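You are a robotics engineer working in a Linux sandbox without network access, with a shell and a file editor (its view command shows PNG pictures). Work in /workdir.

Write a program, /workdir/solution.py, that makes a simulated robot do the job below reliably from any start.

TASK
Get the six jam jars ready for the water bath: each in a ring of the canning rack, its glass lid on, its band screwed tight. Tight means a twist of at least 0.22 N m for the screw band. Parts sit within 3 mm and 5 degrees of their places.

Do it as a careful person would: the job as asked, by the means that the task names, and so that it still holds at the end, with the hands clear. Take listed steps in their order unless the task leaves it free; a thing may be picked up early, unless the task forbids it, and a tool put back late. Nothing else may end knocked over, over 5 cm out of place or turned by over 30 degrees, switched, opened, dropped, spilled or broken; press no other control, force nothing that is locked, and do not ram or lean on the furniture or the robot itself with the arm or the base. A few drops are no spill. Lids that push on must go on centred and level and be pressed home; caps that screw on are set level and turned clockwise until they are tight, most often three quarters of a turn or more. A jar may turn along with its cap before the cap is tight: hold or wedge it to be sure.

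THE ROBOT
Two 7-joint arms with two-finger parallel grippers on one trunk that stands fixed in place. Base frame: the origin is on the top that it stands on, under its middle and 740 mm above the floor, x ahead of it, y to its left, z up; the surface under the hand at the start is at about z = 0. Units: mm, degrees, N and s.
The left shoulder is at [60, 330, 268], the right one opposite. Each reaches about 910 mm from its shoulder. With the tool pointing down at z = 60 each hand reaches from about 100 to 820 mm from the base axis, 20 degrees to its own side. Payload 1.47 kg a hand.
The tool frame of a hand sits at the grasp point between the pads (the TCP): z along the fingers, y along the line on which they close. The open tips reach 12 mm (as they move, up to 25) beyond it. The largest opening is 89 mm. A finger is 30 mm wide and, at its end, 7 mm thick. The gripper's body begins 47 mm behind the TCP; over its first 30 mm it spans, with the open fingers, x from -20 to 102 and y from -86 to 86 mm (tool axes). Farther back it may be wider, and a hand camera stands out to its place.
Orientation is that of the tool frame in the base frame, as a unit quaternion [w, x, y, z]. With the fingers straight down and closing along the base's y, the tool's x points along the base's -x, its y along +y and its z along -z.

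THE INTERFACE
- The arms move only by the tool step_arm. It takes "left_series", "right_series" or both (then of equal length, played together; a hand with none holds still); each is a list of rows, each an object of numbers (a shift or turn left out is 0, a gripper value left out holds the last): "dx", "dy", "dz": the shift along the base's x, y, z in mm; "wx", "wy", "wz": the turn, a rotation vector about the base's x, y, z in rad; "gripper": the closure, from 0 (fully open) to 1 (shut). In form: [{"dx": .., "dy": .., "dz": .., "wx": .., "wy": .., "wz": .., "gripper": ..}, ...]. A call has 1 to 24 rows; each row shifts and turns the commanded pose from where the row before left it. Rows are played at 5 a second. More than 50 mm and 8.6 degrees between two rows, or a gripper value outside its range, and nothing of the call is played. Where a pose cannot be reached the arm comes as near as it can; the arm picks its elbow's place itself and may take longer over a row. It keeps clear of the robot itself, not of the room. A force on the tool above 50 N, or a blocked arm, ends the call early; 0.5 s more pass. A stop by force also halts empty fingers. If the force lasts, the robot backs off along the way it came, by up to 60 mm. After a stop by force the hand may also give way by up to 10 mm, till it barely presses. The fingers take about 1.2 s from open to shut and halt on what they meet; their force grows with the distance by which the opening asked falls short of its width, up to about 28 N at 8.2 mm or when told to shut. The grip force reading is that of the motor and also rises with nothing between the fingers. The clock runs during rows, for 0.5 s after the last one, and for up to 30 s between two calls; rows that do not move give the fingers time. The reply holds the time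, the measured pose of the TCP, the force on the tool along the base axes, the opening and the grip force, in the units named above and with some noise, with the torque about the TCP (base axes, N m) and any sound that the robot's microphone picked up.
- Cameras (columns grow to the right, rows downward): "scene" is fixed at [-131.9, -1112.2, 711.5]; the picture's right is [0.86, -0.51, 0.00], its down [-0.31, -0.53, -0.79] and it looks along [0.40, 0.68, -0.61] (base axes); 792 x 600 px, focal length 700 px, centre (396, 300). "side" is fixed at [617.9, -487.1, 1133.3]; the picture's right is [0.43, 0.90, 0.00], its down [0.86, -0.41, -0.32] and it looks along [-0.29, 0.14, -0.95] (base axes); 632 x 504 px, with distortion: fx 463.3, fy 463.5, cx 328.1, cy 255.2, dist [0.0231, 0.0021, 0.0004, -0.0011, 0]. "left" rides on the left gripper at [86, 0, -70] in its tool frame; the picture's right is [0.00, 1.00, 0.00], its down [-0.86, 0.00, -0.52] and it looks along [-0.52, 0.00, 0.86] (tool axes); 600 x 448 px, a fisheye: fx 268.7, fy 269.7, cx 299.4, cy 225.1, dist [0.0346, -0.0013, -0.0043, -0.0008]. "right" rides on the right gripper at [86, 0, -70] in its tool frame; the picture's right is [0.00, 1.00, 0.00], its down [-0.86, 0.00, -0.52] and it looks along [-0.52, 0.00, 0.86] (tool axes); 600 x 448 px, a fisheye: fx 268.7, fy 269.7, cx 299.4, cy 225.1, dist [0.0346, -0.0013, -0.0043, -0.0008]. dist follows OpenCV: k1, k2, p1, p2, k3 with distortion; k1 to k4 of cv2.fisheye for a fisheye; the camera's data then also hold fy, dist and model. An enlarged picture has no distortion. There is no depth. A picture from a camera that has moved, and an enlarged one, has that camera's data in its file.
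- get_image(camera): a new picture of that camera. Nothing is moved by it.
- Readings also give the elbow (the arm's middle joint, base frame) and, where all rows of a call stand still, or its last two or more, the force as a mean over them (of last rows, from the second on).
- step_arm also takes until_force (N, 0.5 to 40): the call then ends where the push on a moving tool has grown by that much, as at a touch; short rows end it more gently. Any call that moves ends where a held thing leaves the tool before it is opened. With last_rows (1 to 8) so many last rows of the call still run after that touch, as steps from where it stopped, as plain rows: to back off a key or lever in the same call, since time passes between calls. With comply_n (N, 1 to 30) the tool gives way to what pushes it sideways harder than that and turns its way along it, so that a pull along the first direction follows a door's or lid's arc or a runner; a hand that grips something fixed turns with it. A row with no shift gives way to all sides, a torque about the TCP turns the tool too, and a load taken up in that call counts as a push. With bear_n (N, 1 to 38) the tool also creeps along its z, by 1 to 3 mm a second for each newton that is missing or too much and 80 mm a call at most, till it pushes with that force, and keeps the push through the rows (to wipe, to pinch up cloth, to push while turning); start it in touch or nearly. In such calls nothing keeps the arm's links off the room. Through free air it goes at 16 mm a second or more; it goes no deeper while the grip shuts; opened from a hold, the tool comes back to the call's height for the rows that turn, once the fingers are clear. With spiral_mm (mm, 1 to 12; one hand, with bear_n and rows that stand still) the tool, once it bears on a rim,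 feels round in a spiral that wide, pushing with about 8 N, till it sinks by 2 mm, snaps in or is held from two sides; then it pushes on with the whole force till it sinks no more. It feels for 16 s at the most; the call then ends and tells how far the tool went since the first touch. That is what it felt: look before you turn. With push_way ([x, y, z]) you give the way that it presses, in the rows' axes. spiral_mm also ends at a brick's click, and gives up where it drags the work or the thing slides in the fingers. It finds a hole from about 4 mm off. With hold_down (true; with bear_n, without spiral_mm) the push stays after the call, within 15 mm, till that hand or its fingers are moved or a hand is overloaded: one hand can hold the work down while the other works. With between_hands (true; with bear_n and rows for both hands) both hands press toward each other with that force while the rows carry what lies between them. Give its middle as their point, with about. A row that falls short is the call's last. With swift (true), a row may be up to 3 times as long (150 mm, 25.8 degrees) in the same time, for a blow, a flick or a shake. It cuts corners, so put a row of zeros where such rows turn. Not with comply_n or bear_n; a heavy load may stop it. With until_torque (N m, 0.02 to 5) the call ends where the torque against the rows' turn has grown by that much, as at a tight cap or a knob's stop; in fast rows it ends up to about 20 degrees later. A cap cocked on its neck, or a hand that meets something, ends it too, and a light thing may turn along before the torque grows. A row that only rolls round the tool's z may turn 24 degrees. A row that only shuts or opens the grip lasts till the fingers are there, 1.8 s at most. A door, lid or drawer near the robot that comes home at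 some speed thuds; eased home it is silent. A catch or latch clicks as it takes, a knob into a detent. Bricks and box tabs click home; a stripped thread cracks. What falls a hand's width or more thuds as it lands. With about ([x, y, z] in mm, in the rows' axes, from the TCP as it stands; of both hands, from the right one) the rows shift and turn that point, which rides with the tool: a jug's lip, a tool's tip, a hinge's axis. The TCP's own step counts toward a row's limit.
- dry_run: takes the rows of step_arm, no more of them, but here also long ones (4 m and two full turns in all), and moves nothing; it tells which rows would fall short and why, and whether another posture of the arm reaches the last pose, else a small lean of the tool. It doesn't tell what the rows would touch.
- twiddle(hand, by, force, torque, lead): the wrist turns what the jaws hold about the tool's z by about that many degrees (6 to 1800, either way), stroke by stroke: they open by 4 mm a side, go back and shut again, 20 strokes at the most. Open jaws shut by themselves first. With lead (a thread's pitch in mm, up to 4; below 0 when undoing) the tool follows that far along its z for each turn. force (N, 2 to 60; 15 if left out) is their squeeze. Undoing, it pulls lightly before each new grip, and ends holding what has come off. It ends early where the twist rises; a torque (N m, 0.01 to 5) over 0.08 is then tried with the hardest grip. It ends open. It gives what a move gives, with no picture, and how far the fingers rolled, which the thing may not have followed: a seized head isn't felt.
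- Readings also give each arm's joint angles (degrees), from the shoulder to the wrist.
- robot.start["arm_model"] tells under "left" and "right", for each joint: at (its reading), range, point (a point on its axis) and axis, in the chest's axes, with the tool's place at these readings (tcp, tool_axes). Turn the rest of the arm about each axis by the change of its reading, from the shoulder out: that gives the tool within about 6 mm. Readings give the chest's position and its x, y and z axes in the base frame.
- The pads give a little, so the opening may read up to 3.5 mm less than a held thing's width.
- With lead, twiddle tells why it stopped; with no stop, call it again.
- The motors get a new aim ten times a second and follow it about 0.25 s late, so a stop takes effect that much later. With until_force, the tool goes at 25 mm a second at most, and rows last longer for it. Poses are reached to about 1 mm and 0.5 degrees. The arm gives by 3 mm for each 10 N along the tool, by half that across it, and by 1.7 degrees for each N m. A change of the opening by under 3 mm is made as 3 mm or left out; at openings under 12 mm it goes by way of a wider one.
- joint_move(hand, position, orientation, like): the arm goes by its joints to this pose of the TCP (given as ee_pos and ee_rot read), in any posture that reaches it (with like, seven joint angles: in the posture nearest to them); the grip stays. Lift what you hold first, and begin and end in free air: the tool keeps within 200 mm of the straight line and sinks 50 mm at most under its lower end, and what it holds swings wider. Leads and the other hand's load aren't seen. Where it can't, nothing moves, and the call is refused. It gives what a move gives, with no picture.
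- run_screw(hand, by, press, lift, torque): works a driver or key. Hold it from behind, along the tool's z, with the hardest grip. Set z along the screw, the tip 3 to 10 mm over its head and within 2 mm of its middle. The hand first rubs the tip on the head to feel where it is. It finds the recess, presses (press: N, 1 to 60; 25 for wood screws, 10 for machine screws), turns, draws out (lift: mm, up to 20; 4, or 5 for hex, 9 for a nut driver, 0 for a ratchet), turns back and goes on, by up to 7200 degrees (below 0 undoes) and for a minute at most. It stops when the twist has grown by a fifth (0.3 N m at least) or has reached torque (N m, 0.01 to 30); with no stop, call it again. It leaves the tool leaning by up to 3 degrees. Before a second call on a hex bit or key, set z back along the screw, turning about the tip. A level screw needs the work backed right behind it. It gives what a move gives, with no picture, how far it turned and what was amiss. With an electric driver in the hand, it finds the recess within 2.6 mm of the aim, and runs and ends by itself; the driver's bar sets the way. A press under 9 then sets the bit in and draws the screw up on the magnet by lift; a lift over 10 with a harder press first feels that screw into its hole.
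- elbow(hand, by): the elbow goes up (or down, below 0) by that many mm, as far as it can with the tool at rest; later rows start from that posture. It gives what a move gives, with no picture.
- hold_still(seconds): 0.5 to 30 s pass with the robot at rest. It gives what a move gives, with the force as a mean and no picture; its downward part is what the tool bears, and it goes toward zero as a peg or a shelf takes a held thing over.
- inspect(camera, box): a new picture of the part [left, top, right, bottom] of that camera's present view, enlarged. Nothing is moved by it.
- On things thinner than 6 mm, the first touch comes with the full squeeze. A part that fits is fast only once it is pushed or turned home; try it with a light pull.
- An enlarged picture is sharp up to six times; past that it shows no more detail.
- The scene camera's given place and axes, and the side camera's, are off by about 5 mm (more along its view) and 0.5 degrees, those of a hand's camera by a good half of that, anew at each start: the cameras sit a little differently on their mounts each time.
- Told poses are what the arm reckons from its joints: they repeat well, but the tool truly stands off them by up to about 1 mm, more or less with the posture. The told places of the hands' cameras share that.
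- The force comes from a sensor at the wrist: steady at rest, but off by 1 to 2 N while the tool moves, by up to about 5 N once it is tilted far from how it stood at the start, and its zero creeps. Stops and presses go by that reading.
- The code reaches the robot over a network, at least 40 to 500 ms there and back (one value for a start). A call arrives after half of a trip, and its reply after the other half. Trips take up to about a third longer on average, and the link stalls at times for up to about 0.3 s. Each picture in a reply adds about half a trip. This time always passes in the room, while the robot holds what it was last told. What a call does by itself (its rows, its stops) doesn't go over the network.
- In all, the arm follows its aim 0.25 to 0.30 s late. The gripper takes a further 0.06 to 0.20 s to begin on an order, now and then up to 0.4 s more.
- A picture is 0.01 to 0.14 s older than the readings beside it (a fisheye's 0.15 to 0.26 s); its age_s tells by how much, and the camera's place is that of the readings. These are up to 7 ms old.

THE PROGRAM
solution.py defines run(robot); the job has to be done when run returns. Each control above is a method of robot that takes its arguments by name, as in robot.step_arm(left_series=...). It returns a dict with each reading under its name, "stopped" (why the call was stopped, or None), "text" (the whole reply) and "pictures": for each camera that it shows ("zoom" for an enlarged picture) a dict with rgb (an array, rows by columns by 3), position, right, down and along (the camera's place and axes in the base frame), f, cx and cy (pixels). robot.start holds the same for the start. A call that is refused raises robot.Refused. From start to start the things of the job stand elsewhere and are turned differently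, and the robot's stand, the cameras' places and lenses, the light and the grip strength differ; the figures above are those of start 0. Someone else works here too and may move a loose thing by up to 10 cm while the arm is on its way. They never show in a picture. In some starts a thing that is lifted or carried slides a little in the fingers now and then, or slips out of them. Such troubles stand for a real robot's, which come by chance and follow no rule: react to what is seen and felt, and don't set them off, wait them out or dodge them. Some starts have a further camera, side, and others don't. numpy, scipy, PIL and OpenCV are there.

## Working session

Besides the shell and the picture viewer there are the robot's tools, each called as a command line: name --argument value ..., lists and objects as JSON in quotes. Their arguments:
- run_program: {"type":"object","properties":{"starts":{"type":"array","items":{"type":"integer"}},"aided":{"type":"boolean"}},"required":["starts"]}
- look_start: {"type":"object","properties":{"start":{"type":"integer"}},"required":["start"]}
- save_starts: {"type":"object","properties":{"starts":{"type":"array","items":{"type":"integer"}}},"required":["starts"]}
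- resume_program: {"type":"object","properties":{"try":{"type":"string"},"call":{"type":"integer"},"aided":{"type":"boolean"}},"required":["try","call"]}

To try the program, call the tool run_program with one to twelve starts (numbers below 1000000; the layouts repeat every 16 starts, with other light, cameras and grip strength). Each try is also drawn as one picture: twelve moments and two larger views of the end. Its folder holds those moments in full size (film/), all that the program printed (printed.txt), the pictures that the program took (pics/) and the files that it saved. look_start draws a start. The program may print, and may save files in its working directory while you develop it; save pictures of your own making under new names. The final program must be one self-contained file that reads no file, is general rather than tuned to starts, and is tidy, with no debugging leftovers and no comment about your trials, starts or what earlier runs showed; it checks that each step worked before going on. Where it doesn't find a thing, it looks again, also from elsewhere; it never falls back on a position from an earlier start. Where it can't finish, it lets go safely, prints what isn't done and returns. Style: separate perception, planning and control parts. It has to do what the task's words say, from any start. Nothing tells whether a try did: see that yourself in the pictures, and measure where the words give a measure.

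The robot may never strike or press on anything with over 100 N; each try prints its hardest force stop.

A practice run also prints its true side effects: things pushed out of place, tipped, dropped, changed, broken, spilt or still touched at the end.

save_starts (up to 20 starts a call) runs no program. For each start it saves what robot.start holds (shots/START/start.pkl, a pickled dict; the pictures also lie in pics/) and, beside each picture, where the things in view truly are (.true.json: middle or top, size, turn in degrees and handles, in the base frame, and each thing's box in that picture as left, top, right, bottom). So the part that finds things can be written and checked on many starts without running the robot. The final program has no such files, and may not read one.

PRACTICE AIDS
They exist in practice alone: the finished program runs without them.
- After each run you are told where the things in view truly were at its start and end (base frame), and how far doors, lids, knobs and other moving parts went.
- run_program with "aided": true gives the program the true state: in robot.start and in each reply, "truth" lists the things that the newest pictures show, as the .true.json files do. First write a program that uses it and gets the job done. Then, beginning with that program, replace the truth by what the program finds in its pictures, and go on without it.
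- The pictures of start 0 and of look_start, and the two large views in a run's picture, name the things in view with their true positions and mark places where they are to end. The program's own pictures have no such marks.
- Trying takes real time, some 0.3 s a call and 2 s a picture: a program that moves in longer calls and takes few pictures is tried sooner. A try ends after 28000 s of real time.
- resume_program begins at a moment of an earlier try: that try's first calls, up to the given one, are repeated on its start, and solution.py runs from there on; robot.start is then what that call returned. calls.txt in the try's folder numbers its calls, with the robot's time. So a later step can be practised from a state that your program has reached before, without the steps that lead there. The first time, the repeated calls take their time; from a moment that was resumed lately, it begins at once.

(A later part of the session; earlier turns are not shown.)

```bash
cd /workdir; ls dev dev/src; wc -l dev/src/*; cat dev/src/a_head.py dev/src/b_view.py
```

```text
dev:
__pycache__
build.py
cand.pkl
ed.py
g1.py
g2.py
hold0.py
hold1.py
kin0.py
lay.py
ld.py
m.png
m_scene0.png
m_scene1.png
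m_side0.png
m_side1.png
mont.py
mos.py
mounts.pkl
o1.py
rackfit0.py
rep.py
src
t1.py
t10.py
t2.py
t3.py
t4.py
t5.py
t6.py
t7.py
t8.py
t9.py
x1.py
x2.py
xlib.py

dev/src:
a_head.py
b_view.py
c_parts.py
d_bench.py
e_plan.py
f_arm.py
g_job.py
z_dev.py
  218 dev/src/a_head.py
  249 dev/src/b_view.py
  116 dev/src/c_parts.py
   69 dev/src/d_bench.py
  140 dev/src/e_plan.py
  163 dev/src/f_arm.py
  581 dev/src/g_job.py
   51 dev/src/z_dev.py
 1587 total
"""Get six jam jars ready for the water bath.

The jars go into the rings of the rack, then the lids go on, then the bands are
run down their threads. A jar spins in its ring long before its band is tight,
so at last one hand lifts each jar by its band, the other holds the glass, and
the band is twisted tight before the jar goes back into its ring.

Units: mm, degrees, N and N m, in the robot's base frame.
"""
import copy
import itertools
from contextlib import suppress
from dataclasses import dataclass, field, replace
from functools import cached_property

import cv2
import numpy as np
from scipy import ndimage
from scipy.optimize import linear_sum_assignment
from scipy.spatial.transform import Rotation

# ---------------------------------------------------------------------------
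# The things and their measures
# ---------------------------------------------------------------------------


ALL, NEAR, FAR = 0, 1, -1   # the side of a circle on which it shows as an edge, from above


@dataclass(frozen=True)
class Look:
    """The edges by which a round part shows. Heights count from its foot."""
    hue: tuple          # weights of red, green and blue that make it stand out
    edges: tuple        # (radius, height, side) of circles; a hole's radius is negative
    flank: tuple = ()   # (radius, low, high) of a side that shows as two straight edges
    dark: bool = False  # whether the weights are for the logarithms of the colours


@dataclass(frozen=True)
class Kind:
    """A kind of round part."""
    name: str
    radius: float
    height: float
    top: Look           # as it shows from above
    body: Look          # and from the side
    tip_z: float        # height of the fingertips over its foot when it is gripped from above
    entry_z: float      # height of its foot over the table where it enters its place
    seat_z: float       # and once it rests there
    play: float         # how far off it may be and still enter

    @property
    def width(self):
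        return 2 * self.radius


JAM_TOP = Look((1.05, -0.95, 0.05), ((22.6, 69.5, ALL),))
JAM = Look((1.0, -1.0, 0.0), ((22.6, 69.5, FAR), (24.5, 3.2, NEAR)), (26.2, 14.0, 54.0), dark=True)
GLASS = Look((-0.9, 0.6, 0.6), ((25.85, 13.0, FAR), (25.85, 9.4, NEAR)))
BRASS = Look((0.75, 0.1, -0.45), ((28.3, 21.7, ALL), (-19.6, 21.7, ALL)))
BRASS_ON_JAR = replace(BRASS, edges=((28.3, 89.7, ALL), (-19.6, 89.7, ALL)))

JAR = Kind("jar", 29.0, 80.0, JAM_TOP, JAM, tip_z=42.0, entry_z=43.0, seat_z=8.0, play=1.8)
LID = Kind("lid", 26.0, 13.0, GLASS, GLASS, tip_z=7.5, entry_z=88.0, seat_z=82.0, play=1.2)
BAND = Kind("band", 29.5, 22.0, BRASS, BRASS, tip_z=4.5, entry_z=95.0, seat_z=82.0, play=0.7)
CLOSED_JAR = replace(JAR, name="closed jar", radius=29.5, height=90.0, tip_z=68.0,
                     top=BRASS_ON_JAR, body=BRASS_ON_JAR)
KINDS = (JAR, LID, BAND)

RING_COUNT = 6
RING_CIRCLE = 80.0      # from the rack's middle to the middle of a ring
RING_RADIUS = 31.9
HUB_RADIUS = 46.4
HOOP_RADIUS = 113.3
WIRE_Z = 41.2           # height of the rings, the hub and the upper hoop
LOW_HOOP_Z = 7.8
HANDLE_Z = 69.0         # the handles stand on the hoop, between two rings

UP = np.array([0.0, 0.0, 1.0])


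@dataclass(eq=False)
class Part:
    """A part as it was seen: the middle of its foot and its axis."""
    kind: Kind
    foot: np.ndarray
    axis: np.ndarray = field(default_factory=UP.copy)
    score: float = 0.0

    @property
    def xy(self):
        return self.foot[:2]

    @property
    def tilt(self):
        return angle_between(self.axis, UP)


@dataclass
class Pose:
    """A pose of the tool: the TCP and the tool's axes as columns."""
    position: np.ndarray
    axes: np.ndarray

    @property
    def heading(self):
        """The bearing of the camera's side of the hand."""
        return float(bearing(self.axes[:, 1])) + 90.0

    def shifted(self, shift):
        return Pose(self.position + shift, self.axes)

    def at_z(self, z):
        return Pose(at_height(self.position, z), self.axes)

    def local(self, part):
        """A part of the room, told in the tool's frame."""
        return Part(part.kind, (part.foot - self.position) @ self.axes, part.axis @ self.axes)

    def world(self, part):
        """A part told in the tool's frame, as it stands in the room."""
        return Part(part.kind, self.position + self.axes @ part.foot, self.axes @ part.axis)


@dataclass
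class Rack:
    xy: np.ndarray
    yaw: float

    def ring(self, index):
        return self.xy + RING_CIRCLE * direction(self.yaw + 60.0 * index)[:2]


# ---------------------------------------------------------------------------
# Geometry
# ---------------------------------------------------------------------------


def norm(v):
    return np.linalg.norm(v, axis=-1)


def dot(a, b):
    return (a * b).sum(-1)


def unit(v):
    return v / (norm(v)[..., None] + 1e-12)


def wrap(angle, period=360.0):
    return (angle + period / 2) % period - period / 2


def direction(angle):
    a = np.radians(angle)
    return np.stack([np.cos(a), np.sin(a), np.zeros_like(a)], -1)


def bearing(v):
    return np.degrees(np.arctan2(v[..., 1], v[..., 0]))


def angle_between(a, b):
    return float(np.degrees(np.arctan2(norm(np.cross(a, b)), a @ b)))


def at_height(xy, z):
    return np.array([xy[0], xy[1], z], float)


def turn(axis, angle):
    """Rotation matrices about an axis, for one angle or an array of them."""
    return Rotation.from_rotvec(np.multiply.outer(np.radians(angle), axis)).as_matrix()


def tool_axes(heading, lean=0.0):
    """The hand pointing down, then leaning towards its camera's side."""
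    return turn(UP, heading) @ turn(np.array([0.0, 1.0, 0.0]), lean) @ np.diag([1.0, -1.0, -1.0])


def rotation_between(old, new):
    """The rotation vector (rad) that takes one orientation to another."""
    return Rotation.from_matrix(new @ old.T).as_rotvec()


def circle(centre, radius, axis=UP, count=48):
    """Points and tangents of circles; centres and axes may be arrays."""
    centre, axis = np.broadcast_arrays(centre, axis)
    u = unit(np.cross(axis, np.where(np.abs(axis[..., 2:]) > 0.7, [1.0, 0.0, 0.0], UP)))
    u, v = u[..., None, :], np.cross(axis, u)[..., None, :]
    a = np.linspace(0, 2 * np.pi, count, endpoint=False)[:, None]
    return (centre[..., None, :] + radius * (np.cos(a) * u + np.sin(a) * v),
            np.cos(a) * v - np.sin(a) * u)


def joined(curves):
    points, tangents = zip(*curves)
    return np.concatenate(points, -2), np.concatenate(tangents, -2)


def rack_outline(rack):
    rings = [circle(at_height(rack.ring(i), WIRE_Z), RING_RADIUS) for i in range(RING_COUNT)]
    return joined(rings + [circle(at_height(rack.xy, WIRE_Z), HUB_RADIUS, count=72),
                           circle(at_height(rack.xy, WIRE_Z), HOOP_RADIUS, count=144),
                           circle(at_height(rack.xy, LOW_HOOP_Z), HOOP_RADIUS, count=72)])


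def grid(low, high, step):
    """The (x, y) of a regular grid, as an array of rows by columns by 2."""
    axes = [np.arange(a, b + step / 2, step) for a, b in zip(low, high)]
    return np.stack(np.meshgrid(*axes, indexing="ij"), -1)


def lifted(xy, z):
    return np.concatenate([xy, np.full(xy.shape[:-1] + (1,), float(z))], -1)


# ---------------------------------------------------------------------------
# Perception
# ---------------------------------------------------------------------------

CAMERA_PLACE = np.array([86.0, 0.0, -70.0])     # in the tool's frame


def sample(image, uv):
    """Bilinear samples of an image at pixel places of any shape."""
    flat = uv.reshape(-1, 2).astype(np.float32)
    padded = np.resize(flat, (-(-len(flat) // 1024), 1024, 2))
    values = cv2.remap(image, padded, None, cv2.INTER_LINEAR)
    values = values.reshape(-1, *image.shape[2:])[:len(flat)]
    return values.reshape(uv.shape[:-1] + image.shape[2:])


def edge_field(image, blur, floor):
    """Edge direction as a doubled-angle vector whose length saturates at one."""
    smooth = cv2.GaussianBlur(image, (0, 0), blur)
    du = cv2.Scharr(smooth, -1, 1, 0, scale=1 / 32)
    dv = cv2.Scharr(smooth, -1, 0, 1, scale=1 / 32)
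    uu, vv, uv = (du * du).sum(-1), (dv * dv).sum(-1), (du * dv).sum(-1)
    return np.dstack([uu - vv, 2 * uv]) / (uu + vv + floor ** 2)[..., None]


class View:
    """A picture from a hand's fisheye camera.

    mount corrects the camera's told place: a shift (mm) and a rotation vector
    (degrees), both in tool axes.
    """

    def __init__(self, picture, hand, opening, mount, table_colour=None):
        self.rgb = picture["rgb"].astype(np.float32)
        self.hand, self.opening = hand, opening
        self.told_axes = np.array([picture[k] for k in ("right", "down", "along")], float).T
        self.focal = np.array([picture["f"], picture.get("fy", picture["f"])])
        self.centre = np.array([picture["cx"], picture["cy"]])
        self.lens = np.r_[np.asarray(picture["dist"], float)[3::-1], 1.0]
        self._hues = {}
        self.remount(mount)
        self.table_colour = self._commonest_green() if table_colour is None else table_colour

    def remount(self, mount):
        self.origin = self.hand.position + self.hand.axes @ (CAMERA_PLACE + mount[:3])
        self.axes = turn(self.hand.axes @ mount[3:], 1.0) @ self.told_axes

    def project(self, points):
        local = (points - self.origin) @ self.axes
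        off_axis = norm(local[..., :2]) + 1e-9
        theta = np.minimum(np.arctan2(off_axis, local[..., 2]), 1.45)
        radius = theta * np.polyval(self.lens, theta ** 2)
        return local[..., :2] * (radius / off_axis)[..., None] * self.focal + self.centre

    def project_curve(self, points, tangents):
        """Pixel places of curve points and the curve's normals in the picture."""
        uv = self.project(points)
        along = unit(self.project(points + 0.2 * tangents) - uv)
        return uv, np.stack([along[..., 1], -along[..., 0]], -1)

    def silhouette(self, points, grow=0):
        """Mask of the convex outline of some points."""
        mask = np.zeros(self.rgb.shape[:2], np.uint8)
        hull = cv2.convexHull(self.project(points.reshape(-1, 3)).round().astype(np.int32))
        cv2.fillConvexPoly(mask, hull, 1)
        return cv2.dilate(mask, np.ones((2 * grow + 1,) * 2, np.uint8)) > 0

    @cached_property
    def usable(self):
        """One where the picture shows the room, zero on the lens's rim and the hand."""
        rows, cols = np.indices(self.rgb.shape[:2])
        mask = np.hypot(cols - self.centre[0], rows - self.centre[1]) < 1.1 * self.focal[0]
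        mask[:2] = False
        half = self.opening / 2
        tip = finger_reach(self.opening)
        boxes = [((-22, 22), (-52, 52), (-60, -47))]
        for side in (-1, 1):
            boxes.append(((-15, 15), (side * half, side * (half + 10)), (tip - 38, tip)))
            boxes.append(((-14, 14), (side * (half - 5), side * (half + 40)), (-55, tip - 38)))
        for box in boxes:
            corners = np.array(list(itertools.product(*box)))
            mask &= ~self.silhouette(self.hand.position + corners @ self.hand.axes.T, grow=2)
        return mask.astype(np.float32)

    @cached_property
    def tone(self):
        """The picture with its highlights compressed, so that edges in shade count too."""
        return np.sqrt(self.rgb + 4.0)

    def hue(self, look):
        """The picture in the hue of a look, and its gradient, whose length saturates at one."""
        if look.hue not in self._hues:
            image = (60 * np.log(self.rgb + 8) if look.dark else self.rgb) @ np.float32(look.hue)
            slope = np.dstack(np.gradient(cv2.GaussianBlur(image, (0, 0), 1.0))[::-1])
            self._hues[look.hue] = image, slope / np.hypot(norm(slope), 2.0)[..., None]
        return self._hues[look.hue]

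    @cached_property
    def wires(self):
        """How much brighter each pixel is than what lies beside it, from 0 to 1."""
        grey = cv2.GaussianBlur(self.tone.min(-1), (0, 0), 0.7)
        ridge = np.maximum(grey - cv2.GaussianBlur(grey, (0, 0), 2.5), 0)
        return ridge / (ridge + 0.7) * self.usable

    def _commonest_green(self):
        """The colour of the table, in a view from high up."""
        spots = self.project(lifted(self.origin[:2] + grid((-250, -250), (250, 250), 8), 0))
        colours = sample(self.rgb, spots)[sample(self.usable, spots) > 0.9]
        greenness = colours[:, 1] / (colours[:, 0] + colours[:, 2] + 20)
        return np.median(colours[greenness > np.percentile(greenness, 40)], axis=0)

    def tint(self, rgb):
        """Log brightness, redness and blueness of colours, against the table's."""
        red, green, blue = np.moveaxis(np.log((rgb + 8) / (self.table_colour + 8)), -1, 0)
        return np.stack([green, red - green, blue - green], -1)

    def tint_at(self, points):
        return self.tint(sample(self.rgb, self.project(points)))

    def shows_table(self, points):
        """Whether the line of sight through each point plainly ends on the bare table."""
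        tint = self.tint_at(points)
        return ((norm(tint[..., 1:]) < 0.15) & (np.abs(tint[..., 0] + 0.25) < 0.65)
                & (sample(self.usable, self.project(points)) > 0.9))

    def slant(self, points):
        """The tangent of the angle from the vertical at which points are seen."""
        sight = self.origin - points
        return norm(sight[..., :2]) / np.maximum(sight[..., 2], 1.0)

    def outline(self, look, foot, axis, count=48):
        """Points and tangents of the edges of a part (or of many), and which of them show.

        The tangents run anticlockwise round the part, as the camera sees it.
        """
        foot, axis = np.broadcast_arrays(foot, axis)
        above = dot(self.origin - foot, axis)[..., None]
        aside = self.origin - foot - above * axis
        curves, shown = [], []
        for radius, height, side in look.edges:
            centre, facing = foot + height * axis, np.sign(above - height)
            points, tangents = circle(centre, abs(radius), axis, count)
            curves.append((points, tangents * np.sign(radius) * facing[..., None]))
            shown.append(side * facing * dot(points - centre[..., None, :], self.origin - points) >= 0)
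        for side in (-1, 1) if look.flank else ():
            radius, low, high = look.flank
            cos = np.minimum(radius / norm(aside), 1.0)[..., None]
            out = cos * unit(aside) + side * np.sqrt(1 - cos ** 2) * np.cross(axis, unit(aside))
            along = axis[..., None, :] * np.ones((count // 4, 1))
            heights = np.linspace(low, high, count // 4)[:, None]
            curves.append(((foot + radius * out)[..., None, :] + heights * along, side * along))
            shown.append(np.repeat(cos < 1, count // 4, -1))
        return *joined(curves), np.concatenate(shown, -1)

    def support(self, look, foot, axis, count=48):
        """How well the picture's edges run along those of a part (or of many), from 0 to 1."""
        points, tangents, shown = self.outline(look, foot, axis, count)
        uv, inward = self.project_curve(points, tangents)
        match = np.maximum(dot(sample(self.hue(look)[1], uv), inward), 0) ** 3
        seen = sample(self.usable, uv) * shown
        return (match * seen).sum(-1) / np.maximum(seen.sum(-1), 0.6 * shown.sum(-1))

    def trace(self, points, tangents, shown, reach, look=None):
        """Finds the edge of a look (or else a wire) beside each curve point, within reach pixels.

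        Gives the pixel places, the normals and which of the points have one.
        """
        uv, normal = self.project_curve(points, tangents)
        steps = np.arange(-reach - 2, reach + 2.01, 0.125)
        across = uv[:, None] + normal[:, None] * steps[:, None]
        if look:
            profile = sample(self.hue(look)[0], across)
            strength = 8 * ndimage.gaussian_filter1d(profile, 5, 1, order=1, mode="nearest")
        else:
            profile = sample(self.rgb, across).mean(-1)
            strength = -64 * ndimage.gaussian_filter1d(profile, 7, 1, order=2, mode="nearest")
        strength, steps = strength[:, 16:-16], steps[16:-16]
        best = strength.argmax(1)
        found = ((best > 0) & (best < len(steps) - 1) & (strength.max(1) > 3)
                 & (sample(self.usable, uv) > 0.9) & shown)
        return uv + normal * steps[best, None], normal, found

    def misfit(self, points, traced):
        """Pixel distances from curve points to what trace() found for them."""
        uv, normal, found = traced
        return ((self.project(points) - uv) * normal).sum(-1)[found]


def finger_reach(opening):
    """How far the fingertips stand out beyond the TCP."""
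    return float(np.interp(opening, [0, 30, 52, 60, 75, 89], [25, 24, 21.5, 20.2, 16.7, 12]))


def robust_fit(misfit, values, expected, spread):
    """Gauss-Newton on pixel misfits that discounts outliers, with a prior on the values."""
    prior = np.diag((0.5 / np.asarray(spread, float)) ** 2)
    for _ in range(4):
        error = misfit(values)
        slope = np.stack([(misfit(values + step) - error) / 0.01
                          for step in 0.01 * np.eye(len(values))], 1)
        weighted = slope.T / (1 + (error / 0.4) ** 2)
        values = values - np.linalg.solve(weighted @ slope + prior,
                                          weighted @ error + prior @ (values - expected))
    return values


def find_rack(view):
    """The best match of the rack's wires anywhere in a view, and its score."""
    step = 1.5
    places = view.origin[:2] + grid((-480, -480), (480, 480), step)
    wires = sample(view.wires, view.project(lifted(places, WIRE_Z)))
    radius = norm(grid((-126, -126), (126, 126), step))
    score = 1.0
    for wanted in (HUB_RADIUS, HOOP_RADIUS):
        kernel = np.exp(-0.5 * ((radius - wanted) / 1.2) ** 2)
        score = score * cv2.filter2D(wires, -1, (kernel / kernel.sum()).astype(np.float32))
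    xy = places[np.unravel_index(score.argmax(), score.shape)]
    racks = [Rack(xy, yaw) for yaw in np.arange(0.0, 60.0, 1.0)]
    scores = [sample(view.wires, view.project(rack_outline(r)[0])).mean() for r in racks]
    return racks[int(np.argmax(scores))], max(scores)


def fit_rack(views, rack, mount=None):
    """Refines the rack's pose on its wires and gives it with the share of wire that fits.

    With a mount, the camera's mount is refined too and given as a third value;
    that needs views from several turns of the hand.
    """
    values = np.r_[rack.xy, rack.yaw, [] if mount is None else mount]

    def outline(v):
        if mount is not None:
            for view in views:
                view.remount(v[3:])
        return rack_outline(Rack(v[:2], v[2]))

    def misfit(v):
        points = outline(v)[0]
        return np.concatenate([view.misfit(points, t) for view, t in zip(views, traced)])

    for reach in (5, 3, 2, 1.5):
        curve = outline(values)
        traced = [view.trace(*curve, True, reach) for view in views]
        values = robust_fit(misfit, values, np.r_[values[:3], np.zeros(len(values) - 3)],
                            [20, 20, 20, 3, 3, 3, 0.2, 0.2, 0.2][:len(values)])
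    share = (np.abs(misfit(values)) < 0.5).sum() / (len(views) * len(curve[0]))
    return Rack(values[:2], values[2]), share, values[3:]
```

```bash
cd /workdir; cat dev/src/c_parts.py dev/src/d_bench.py
```

```text
def ring_matches(view, kind):
    """Places on the table where the edges of a kind of part show."""
    height, step = kind.top.edges[0][1], 1.5
    span = np.clip(1.3 * (view.origin[2] - height), 30, 450) + 33
    places = view.origin[:2] + grid((-span, -span), (span, span), step)
    uv = view.project(lifted(places, height))
    edges = edge_field(sample(view.tone, uv), 0.8, 0.25) * sample(view.usable, uv)[..., None]
    offset = grid((-33, -33), (33, 33), step)
    weight = sum(np.exp(-0.5 * (norm(offset) - abs(radius)) ** 2) for radius, _, _ in kind.top.edges)
    doubled = 2 * np.arctan2(offset[..., 0], offset[..., 1])
    score = sum(cv2.filter2D(edges[..., i], -1, weight * wave(doubled) / weight.sum())
                for i, wave in enumerate((np.cos, np.sin)))
    peaks = places[(score > 0.35) & (score == ndimage.maximum_filter(score, 9))]
    return peaks[view.slant(lifted(peaks, height)) < 1.3]


def has_colours(view, part):
    """Whether a part's top has the colours of its kind, allowing for glare."""
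    radius, height, _ = part.kind.top.edges[0]
    rings = [view.tint_at(circle(part.foot + height * part.axis, r, part.axis, 24)[0])
             for r in (8, 15, radius - 4, radius + 4)]
    light, red, blue = np.concatenate(rings[:3]).T
    _, hole, rim, outside = (np.median(ring, axis=0) for ring in rings)
    if part.kind is JAR:
        return ((np.median(red) > 0.3 or np.median(light) > outside[0] + 0.5)
                and np.percentile(red, 10) > -0.06 and np.percentile(blue, 20) > 0.15)
    if part.kind is LID:
        on_table = view.shows_table(circle(part.foot + height * part.axis, radius + 6)[0]).mean() > 0.85
        return np.percentile(red, 10) < (0.03 if on_table else -0.06) and np.percentile(blue, 20) > 0.05
    golden = np.percentile(rings[2][:, 2], 20) < -0.1
    return hole[1] < 0.35 and (golden or rim[0] > hole[0] + 0.5)


def fit_part(view, part, look, rise=0.02, swing=0.02, roll=0.02):
    """Refines a part's pose on its edges.

    rise, swing and roll tell how unsure its height is, and its tilts about the tool's y and x.
    """
    height = look.edges[0][1]

    def placed(v):
        axis = turn(view.hand.axes[:, :2] @ v[3:], 1.0) @ part.axis
        return v[:3] - height * axis, axis

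    def misfit(v):
        return view.misfit(view.outline(look, *placed(v), 96)[0], traced)

    values = expected = np.r_[part.foot + height * part.axis, 0.0, 0.0]
    for reach in (3, 2, 1.5):
        traced = view.trace(*view.outline(look, *placed(values), 96), reach, look)
        values = robust_fit(misfit, values, expected, [5, 5, rise, roll, swing])
    return Part(part.kind, *placed(values), score=float(view.support(look, *placed(values))))


def find_parts(view):
    """The parts that stand upright on the table, the surest first."""
    found = []
    for kind in (*KINDS, CLOSED_JAR):
        radius, height, _ = kind.top.edges[0]
        for xy in ring_matches(view, kind):
            part = Part(kind, at_height(xy, 0))
            around = circle(at_height(xy, height), radius + 10)[0]
            if has_colours(view, part) and view.shows_table(around).mean() > 0.1:
                found.append(fit_part(view, part, kind.top))
    parts = []
    for part in sorted(found, key=lambda p: -p.score):
        if (part.score > (0.6 if part.kind is JAR else 0.8)
                and all(norm(part.xy - other.xy) > 50 for other in parts)):
            parts.append(part)
    return parts


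def find_near(view, kind, foot, span=6.0, heights=(0.0,)):
    """The upright part of a kind whose foot is near the given one, or None."""
    shifts = grid((-span, -span), (span, span), 1.0).reshape(-1, 2)
    feet = np.concatenate([foot + lifted(shifts, z) for z in heights])
    best = feet[view.support(kind.top, feet, UP).argmax()]
    part = fit_part(view, Part(kind, best), kind.top, 0.02 if len(heights) == 1 else 2.0)
    return part if part.score > (0.5 if kind is JAR else 0.65) and has_colours(view, part) else None


def find_held(view, held):
    """Where a held part is now, in the tool's frame.

    It can only have slid along the pads and turned about the closing line. Its distance shows
    poorly, so what has not plainly moved stays, and what has is taken to have slid downwards.
    """
    look = held.kind.body
    height = look.edges[0][1]
    view = copy.copy(view)
    view.usable = np.ones_like(view.usable)     # the fingers hide nothing that is between them
    expected = view.hand.world(held)
    top = expected.foot + height * expected.axis
    along_x, closing, along_z = view.hand.axes.T

    def search(span, step, swing):
        tops = top + grid((-span, -span), (span, span), step).reshape(-1, 2) @ [along_x, along_z]
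        axes = turn(closing, np.arange(-swing, swing + 1.0, 2.0)) @ expected.axis
        scores = np.array([view.support(look, tops - height * axis, axis, 32) for axis in axes])
        i, j = np.unravel_index(scores.argmax(), scores.shape)
        best = Part(held.kind, tops[j] - height * axes[i], axes[i])
        return fit_part(view, best, look, 0.3, swing + 0.02)

    part, turned = search(9, 0.6, 0), search(18, 1.2, 30)
    if turned.score > part.score + 0.1:
        part = turned
    else:
        moved = part.foot - expected.foot
        ray, ahead = unit(top - view.origin), np.cross(UP, closing)
        if abs(moved @ np.cross(ray, closing)) < 1.2:
            part.foot = expected.foot + closing * (moved @ closing)
        else:
            part.foot = part.foot - ray * np.clip(moved @ ahead / (ray @ ahead), -4, 4)
    return replace(view.hand.local(part), score=part.score)


class Bench:
    """What the views so far have shown of the table."""

    CELL = 20.0
    CELLS = grid((20, -1000), (800, 1000), CELL)
    PATCH = np.ones((3, 3))
    # Upright cylinders (x, y, radius, top): the arms' columns and the post between them.
    ROBOT = np.array([[60, 330, 64, 20], [60, -330, 64, 20], [60, 330, 48, 330],
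                      [60, -330, 48, 330], [0, 0, 46, 120], [50, 0, 28, 120]], float)

    def __init__(self):
        self.rack = None
        self.loose = []
        self.bare = np.zeros(self.CELLS.shape[:2], bool)

    def update(self, view):
        """Takes in a view and gives the loose parts that it shows."""
        cells = lifted(self.CELLS, 0)
        self.bare |= ndimage.binary_opening(view.shows_table(cells) & (view.slant(cells) < 1.6), self.PATCH)
        found = [part for part in find_parts(view) if norm(part.xy - self.rack.xy) > HOOP_RADIUS + 10]
        self.loose = found + [old for old in self.loose if not self._is_gone(view, old)
                              and all(norm(old.xy - new.xy) > 45 for new in found)]
        return found

    @staticmethod
    def _is_gone(view, part):
        radius, height, _ = part.kind.top.edges[0]
        top = circle(part.foot + height * part.axis, radius - 4, part.axis)[0]
        return view.shows_table(top).mean() > 0.75 and view.slant(top).max() < 1.6

    def forget(self, part):
        self.loose = [other for other in self.loose if other is not part]

    def parts(self, kind):
        return [part for part in self.loose if part.kind is kind]

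    def obstacles(self, levels, apart_from=None):
        """Upright cylinders (x, y, radius, top) around everything on the table.

        levels tells how high each ring is filled; apart_from is a place whose thing is left out.
        """
        things = [[*part.xy, part.kind.radius, part.kind.height] for part in self.loose]
        things += [[*self.rack.ring(i), 30.0, top] for i, top in enumerate(levels)]
        things = np.array(things)
        frame = [[*self.rack.xy, HOOP_RADIUS + 2, WIRE_Z + 2]]
        frame += [[*self.rack.xy + 121 * direction(self.rack.yaw + angle)[:2], 8.0, HANDLE_Z]
                  for angle in range(0, 360, 6) if abs(wrap(angle, 60)) > 12]
        clutter = self._clutter(np.vstack([things, frame, self.ROBOT]))
        if apart_from is not None:
            things = things[norm(things[:, :2] - apart_from) > 20]
        return np.vstack([things, frame, self.ROBOT, clutter])

    def free_spots(self, obstacles):
        """Places on the bare table with room for a part and the fingers round it."""
        spots = self.CELLS[self.bare & (self.CELLS[..., 0] > 100)]
        gap = norm(spots[:, None] - obstacles[:, :2]) - obstacles[:, 2]
        return spots[gap.min(-1) > 65]

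    def _clutter(self, known):
        """Cylinders over all else that hides the table, taken to rise away from the robot."""
        gap = norm(self.CELLS[:, :, None] - known[:, :2]) - known[:, 2]
        covered = ndimage.binary_opening(~self.bare & (gap.min(-1) > 15), self.PATCH)
        depth = np.zeros(covered.shape)
        for row in range(1, len(depth)):
            depth[row] = (depth[row - 1] + self.CELL) * covered[row - 1]
        top = np.minimum(80 + 1.6 * depth[covered], 280)
        return np.column_stack([self.CELLS[covered], np.full_like(top, 0.75 * self.CELL), top])
```

```bash
cd /workdir; cat dev/src/e_plan.py dev/src/f_arm.py
```

```text
# ---------------------------------------------------------------------------
# Planning
# ---------------------------------------------------------------------------

HAND_LENGTH = 246.8     # from the wrist to the TCP, along the tool
WRIST_OFFSET = 76.0     # and across it
WRIST_RANGE = (137.0, 630.0)
MAX_ROLL = 160.0        # of the camera's side, from straight away from the shoulder
CARRY_Z = 120.0         # height of a carried part's foot
FINGER_ROOM = 14.0      # how much wider than a part the hand opens to take it
LEANS = (0, 8, 16, 24, 32)
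HOVER = 125.0 * UP      # from here the camera sees a carried part and, past it, the place below


def arm_plane(shoulder, pose):
    """Distance and bearing of the hand's root from the shoulder, and the hand's roll."""
    out = (pose.position - HAND_LENGTH * pose.axes[:, 2] - shoulder)[:2]
    return np.array([norm(out), bearing(out), wrap(pose.heading - bearing(out))])


def reach_margin(shoulder, pose):
    """By how many mm (or degrees) a downward pose is within an arm's reach."""
    _, azimuth, roll = arm_plane(shoulder, pose)
    along, outward = pose.axes[:, 2], direction(azimuth)
    wrist = (pose.position - HAND_LENGTH * along
             - WRIST_OFFSET * unit(outward - along * (outward @ along)) - shoulder)
    return min(norm(wrist) - WRIST_RANGE[0], WRIST_RANGE[1] - norm(wrist),
               wrist @ outward - 50, MAX_ROLL - abs(roll), 150 - abs(azimuth))


def hand_points(opening, held=None):
    """Points on the underside of the hand and of what it holds, in the tool's frame."""
    half, tip = opening / 2, finger_reach(opening)
    groups = [((-15, 0, 15), (half, half + 7), (tip,)),
              ((0,), (half + 13,), (tip - 10,)),
              ((-14, 14), (half + 20,), (-18,)),
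              ((-14, 14), (half + 33,), (-30,)),
              ((-14, 14), (half + 47,), (-45,)),
              ((-33, 0, 33), (0, 28, 55), (-47,)),
              ((55, 75, 95, 112), (0, 22), (-57,)),
              ((-58,), (0, 20), (-78,)),
              ((-45, 45), (0, 35), (-130, -190, -250))]
    points = np.array([point for group in groups for point in itertools.product(*group)], float)
    load = [circle(held.foot, held.kind.radius, held.axis, 12)[0]] if held else []
    return np.vstack([points, points * [1, -1, 1], *load])


def clearance(pose, points, obstacles, enough=25.0):
    """The least distance from the hand's points to the obstacles."""
    world = pose.position + points @ pose.axes.T
    near = obstacles[norm(obstacles[:, :2] - pose.position[:2]) < obstacles[:, 2] + 190]
    beside = norm(world[:, None, :2] - near[:, :2]) - near[:, 2]
    return float(np.maximum(beside, world[:, None, 2] - near[:, 3]).min(initial=enough))


def planned_hold(kind, lean=0.0):
    """How a part sits in the tool's frame when it is taken with a leaning hand."""
    axis = UP @ tool_axes(0.0, lean)
    tips = np.array([lean / 5, 0.0, finger_reach(kind.width)])
    return Part(kind, tips - kind.tip_z * axis, axis)


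def holding_pose(held, foot, heading):
    """The pose in which a held part stands upright on the given foot."""
    off = np.cross(held.axis, -UP)
    axes = tool_axes(heading) @ turn(unit(off), angle_between(held.axis, -UP))
    return Pose(foot - axes @ held.foot, axes)


def ranked_poses(shoulder, present, held, foot, obstacles, placing=False):
    """(merit, pose) of the headings at which an arm can take or set down a part, best first."""
    points = hand_points(held.kind.width + (8 if placing else FINGER_ROOM))
    roll_now = arm_plane(shoulder, present)[2]
    ranked = []
    for roll in np.arange(-150.0, 151.0, 10.0):
        pose = holding_pose(held, foot, bearing(foot - shoulder) + roll)
        margin = min(25, reach_margin(shoulder, pose), reach_margin(shoulder, pose.shifted(HOVER)))
        if margin > 0 and (room := clearance(pose, points, obstacles, 14.0)) > 2:
            ranked.append((room + margin / 5 - abs(roll - roll_now) / 60, pose))
    return sorted(ranked, key=lambda item: -item[0])


def grasps(shoulder, present, part, obstacles, leans=LEANS):
    """(merit, pose) of the ways to take a part; the hand leans only where it must."""
    ranked = []
    for lean in leans:
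        held = planned_hold(part.kind, lean)
        ranked += [(merit - abs(lean) / 2, pose)
                   for merit, pose in ranked_poses(shoulder, present, held, part.foot, obstacles)]
        if any(merit > 10 - abs(lean) / 2 for merit, _ in ranked):
            break
    return sorted(ranked, key=lambda item: -item[0])


def strain(shoulder, xy):
    """How awkward it is for an arm to work at a place."""
    return (max(norm(xy - shoulder[:2]) - 400, 0) / 100) ** 2


def swing(shoulder, start, goal, z):
    """Poses at one height that lead round the shoulder from one pose to another."""
    first, last = arm_plane(shoulder, start), arm_plane(shoulder, goal)
    lean, end_lean = (turn(UP, -pose.heading) @ pose.axes for pose in (start, goal))
    change = last - first
    count = int(max(abs(change[0]) / 80, abs(change[1]) / 10, abs(change[2]) / 30)) + 1
    poses = []
    for share in np.linspace(0, 1, min(count, 16) + 1):
        distance, azimuth, roll = first + share * change
        axes = (turn(UP, azimuth + roll)
                @ turn(rotation_between(lean, end_lean), np.degrees(share)) @ lean)
        position = shoulder + distance * direction(azimuth) + HAND_LENGTH * axes[:, 2]
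        poses.append(Pose(position, axes).at_z(z))
    return poses


def route(shoulder, start, goal, points, obstacles):
    """Poses that lead up, over and down to a goal, as low as is clear; None if none do."""
    hang = max(-(points @ pose.axes[2]).min() for pose in (start, goal))
    lowest = max(CARRY_Z + hang, min(start.position[2], goal.position[2]))
    for z in np.arange(lowest, lowest + 200, 20):
        poses = swing(shoulder, start, goal, z)
        if all(clearance(pose, points, obstacles) > (10 if 0 < i < len(poses) - 1 else 0)
               for i, pose in enumerate(poses)):
            return poses + [goal]
    return None


def way_off_rim(pose, held, force, moment):
    """The level way that frees a part which bears on a rim; short if it hardly bears."""
    lever = (pose.world(held).foot - pose.position) / 1000
    contact = np.cross(UP, moment - np.cross(lever, force)) * 1000 / held.kind.radius
    push = at_height(force, 0) + (contact if held.kind is BAND else -contact)
    return push / max(norm(push), 2.5)


def side_pose(side, position):
    """A level hand that points across the robot, with its camera below."""
    return Pose(position, tool_axes(90.0 * side, 90.0))


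# ---------------------------------------------------------------------------
# Control
# ---------------------------------------------------------------------------

FULL_OPENING = 88.8
MAX_ROWS = 24


class Setback(Exception):
    """A step did not work out."""


class Moved(Setback):
    """A part is elsewhere than planned, and all else is in order."""


def row(shift=(0, 0, 0), rotation=(0, 0, 0)):
    return dict(zip(("dx", "dy", "dz", "wx", "wy", "wz"), map(float, (*shift, *rotation))))


def rows_through(poses, step=45.0, degrees=8.4):
    """Rows that lead from the first pose through the others."""
    rows = []
    for old, new in itertools.pairwise(poses):
        shift, rotation = new.position - old.position, rotation_between(old.axes, new.axes)
        count = int(np.ceil(max(norm(shift) / step, np.degrees(norm(rotation)) / degrees, 1e-9)))
        rows += [row(shift / count, rotation / count) for _ in range(count)]
    return rows


class Link:
    """The robot with its newest readings."""

    def __init__(self, robot):
        self.robot, self.readings = robot, robot.start

    def call(self, control, **arguments):
        """Works a control that moves or waits, and tells why it stopped early, if it did."""
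        try:
            self.readings = getattr(self.robot, control)(**arguments)
        except self.robot.Refused as refusal:
            raise Setback(f"{control} was refused: {refusal}") from refusal
        return self.readings["stopped"]


class Arm:
    def __init__(self, link, hand):
        self.link, self.hand = link, hand
        self.side = 1 if hand == "left" else -1
        start = link.robot.start
        self.shoulder = np.add(start["chest position"], [60.0, 330.0 * self.side, 0.0])
        self.mount = np.zeros(6)
        self.table_colour = None
        self.held = None        # the part in the hand, in the tool's frame
        self.station = None     # name of the place where the arm waits
        self.aim = self.pose.position   # where the rows so far have sent the TCP

    def _reading(self, name):
        return np.array(self.link.readings[f"{self.hand}_{name}"], float)

    @property
    def pose(self):
        w, x, y, z = self._reading("ee_rot")
        return Pose(self._reading("ee_pos"), Rotation.from_quat([x, y, z, w]).as_matrix())

    @property
    def opening(self):
        return float(self._reading("width"))

    def settle(self):
        """Waits till the arm is at rest and gives the force and the moment on the tool."""
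        self.link.call("hold_still", seconds=0.5)
        return np.array([self._reading("ft_force"), self._reading("moment")])

    def look(self):
        self.settle()
        picture = self.link.robot.get_image(camera=self.hand)["pictures"][self.hand]
        keep(self, picture)  #D
        return View(picture, self.pose, self.opening, self.mount, self.table_colour)

    def play(self, rows, **options):
        """Plays any number of rows and tells why they stopped early, if they did."""
        self.station = None
        for first in range(0, len(rows), MAX_ROWS):
            series = {f"{self.hand}_series": rows[first:first + MAX_ROWS]}
            stopped = self.link.call("step_arm", **series, **options)
            if not stopped and "out of reach" in self.link.readings["text"]:
                stopped = "out of reach"
            if stopped:
                if "changed by" not in stopped: note("   stop:", stopped[:75], self.pose.position, len(rows))  #D
                if self.held and "left the tool" in stopped:
                    raise Setback(f"the {self.held.kind.name} slipped out of the hand")
                return stopped
        return None

    def follow(self, poses, step, **options):
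        """Plays rows through some poses.

        The hand lands a little beside each aim, so rows count from the aim, not from the hand.
        """
        off = self.pose.position - self.aim
        start = Pose(self.aim + off * (0.3 if norm(off) < 1.2 else 1.0), self.pose.axes)
        stopped = self.play(rows_through([start, *poses], step), **options)
        self.aim = self.pose.position if stopped else poses[-1].position
        return stopped

    def can_follow(self, poses):
        for step in (40, 80, 160, np.inf):
            rows = rows_through([self.pose, *poses], step, degrees=np.inf)
            if len(rows) <= MAX_ROWS:
                break
        reply = self.link.robot.dry_run(**{f"{self.hand}_series": rows})
        if "fall short" in reply["text"]: note("   dry:", reply["text"][:200])  #D
        return "fall short" not in reply["text"]

    def move(self, *poses):
        stopped = self.follow(poses, 30.0 if self.held else 45.0)
        if stopped not in (None, "out of reach") or norm(self.pose.position - poses[-1].position) > 8:
            note([l for l in self.link.readings["text"].split("\n") if "out of reach" in l], joints(self))  #D
            raise Setback(f"the {self.hand} hand did not get there: {stopped or 'out of reach'}")

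    def touch(self, pose, force, step):
        """Goes gently to a pose, or till it meets something, and gives the way then left."""
        self.follow([pose], step, until_force=force)
        return float(norm(self.aim - pose.position))

    def roll(self, angle, step=23.0, **options):
        """Turns the hand about its own axis; clockwise from behind is positive."""
        count = int(abs(angle) / step) + 1
        rotation = self.pose.axes[:, 2] * np.radians(angle / count)
        return self.play([row(rotation=rotation)] * count, **options)

    def set_opening(self, width):
        if abs(self.opening - width) > 2:
            self.play([{"gripper": float(np.clip(1 - width / FULL_OPENING, 0, 1))}])

    def grip(self, width):
        """Shuts the hand and tells whether it met a thing of that width."""
        self.set_opening(0.0)
        return self.grips(width)

    def grips(self, width):
        return self._reading("finger_force") > 5 and -4.0 < self.opening - width < 3.5

    def raise_elbow(self):
        """Turning the hand makes the elbow drift sideways; this brings it back on top."""
        sideways = direction(arm_plane(self.shoulder, self.pose)[1] + 90)
        for _ in range(3):
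            if abs((self._reading("elbow") - self.shoulder) @ sideways) > 90:
                self.link.call("elbow", hand=self.hand, by=300)

    def go_by_joints(self, pose, posture):
        x, y, z, w = Rotation.from_matrix(pose.axes).as_quat().tolist()
        if stopped := self.link.call("joint_move", hand=self.hand, position=pose.position.tolist(),
                                     orientation=[w, x, y, z], like=list(posture)):
            raise Setback(f"the {self.hand} arm was stopped: {stopped}")

    def outward_pose(self, distance, azimuth, roll, z):
        """A downward pose; its angles count towards the arm's own side of the robot."""
        position = self.shoulder + distance * direction(self.side * azimuth)
        return Pose(at_height(position, z), tool_axes(self.side * (azimuth + roll)))
```

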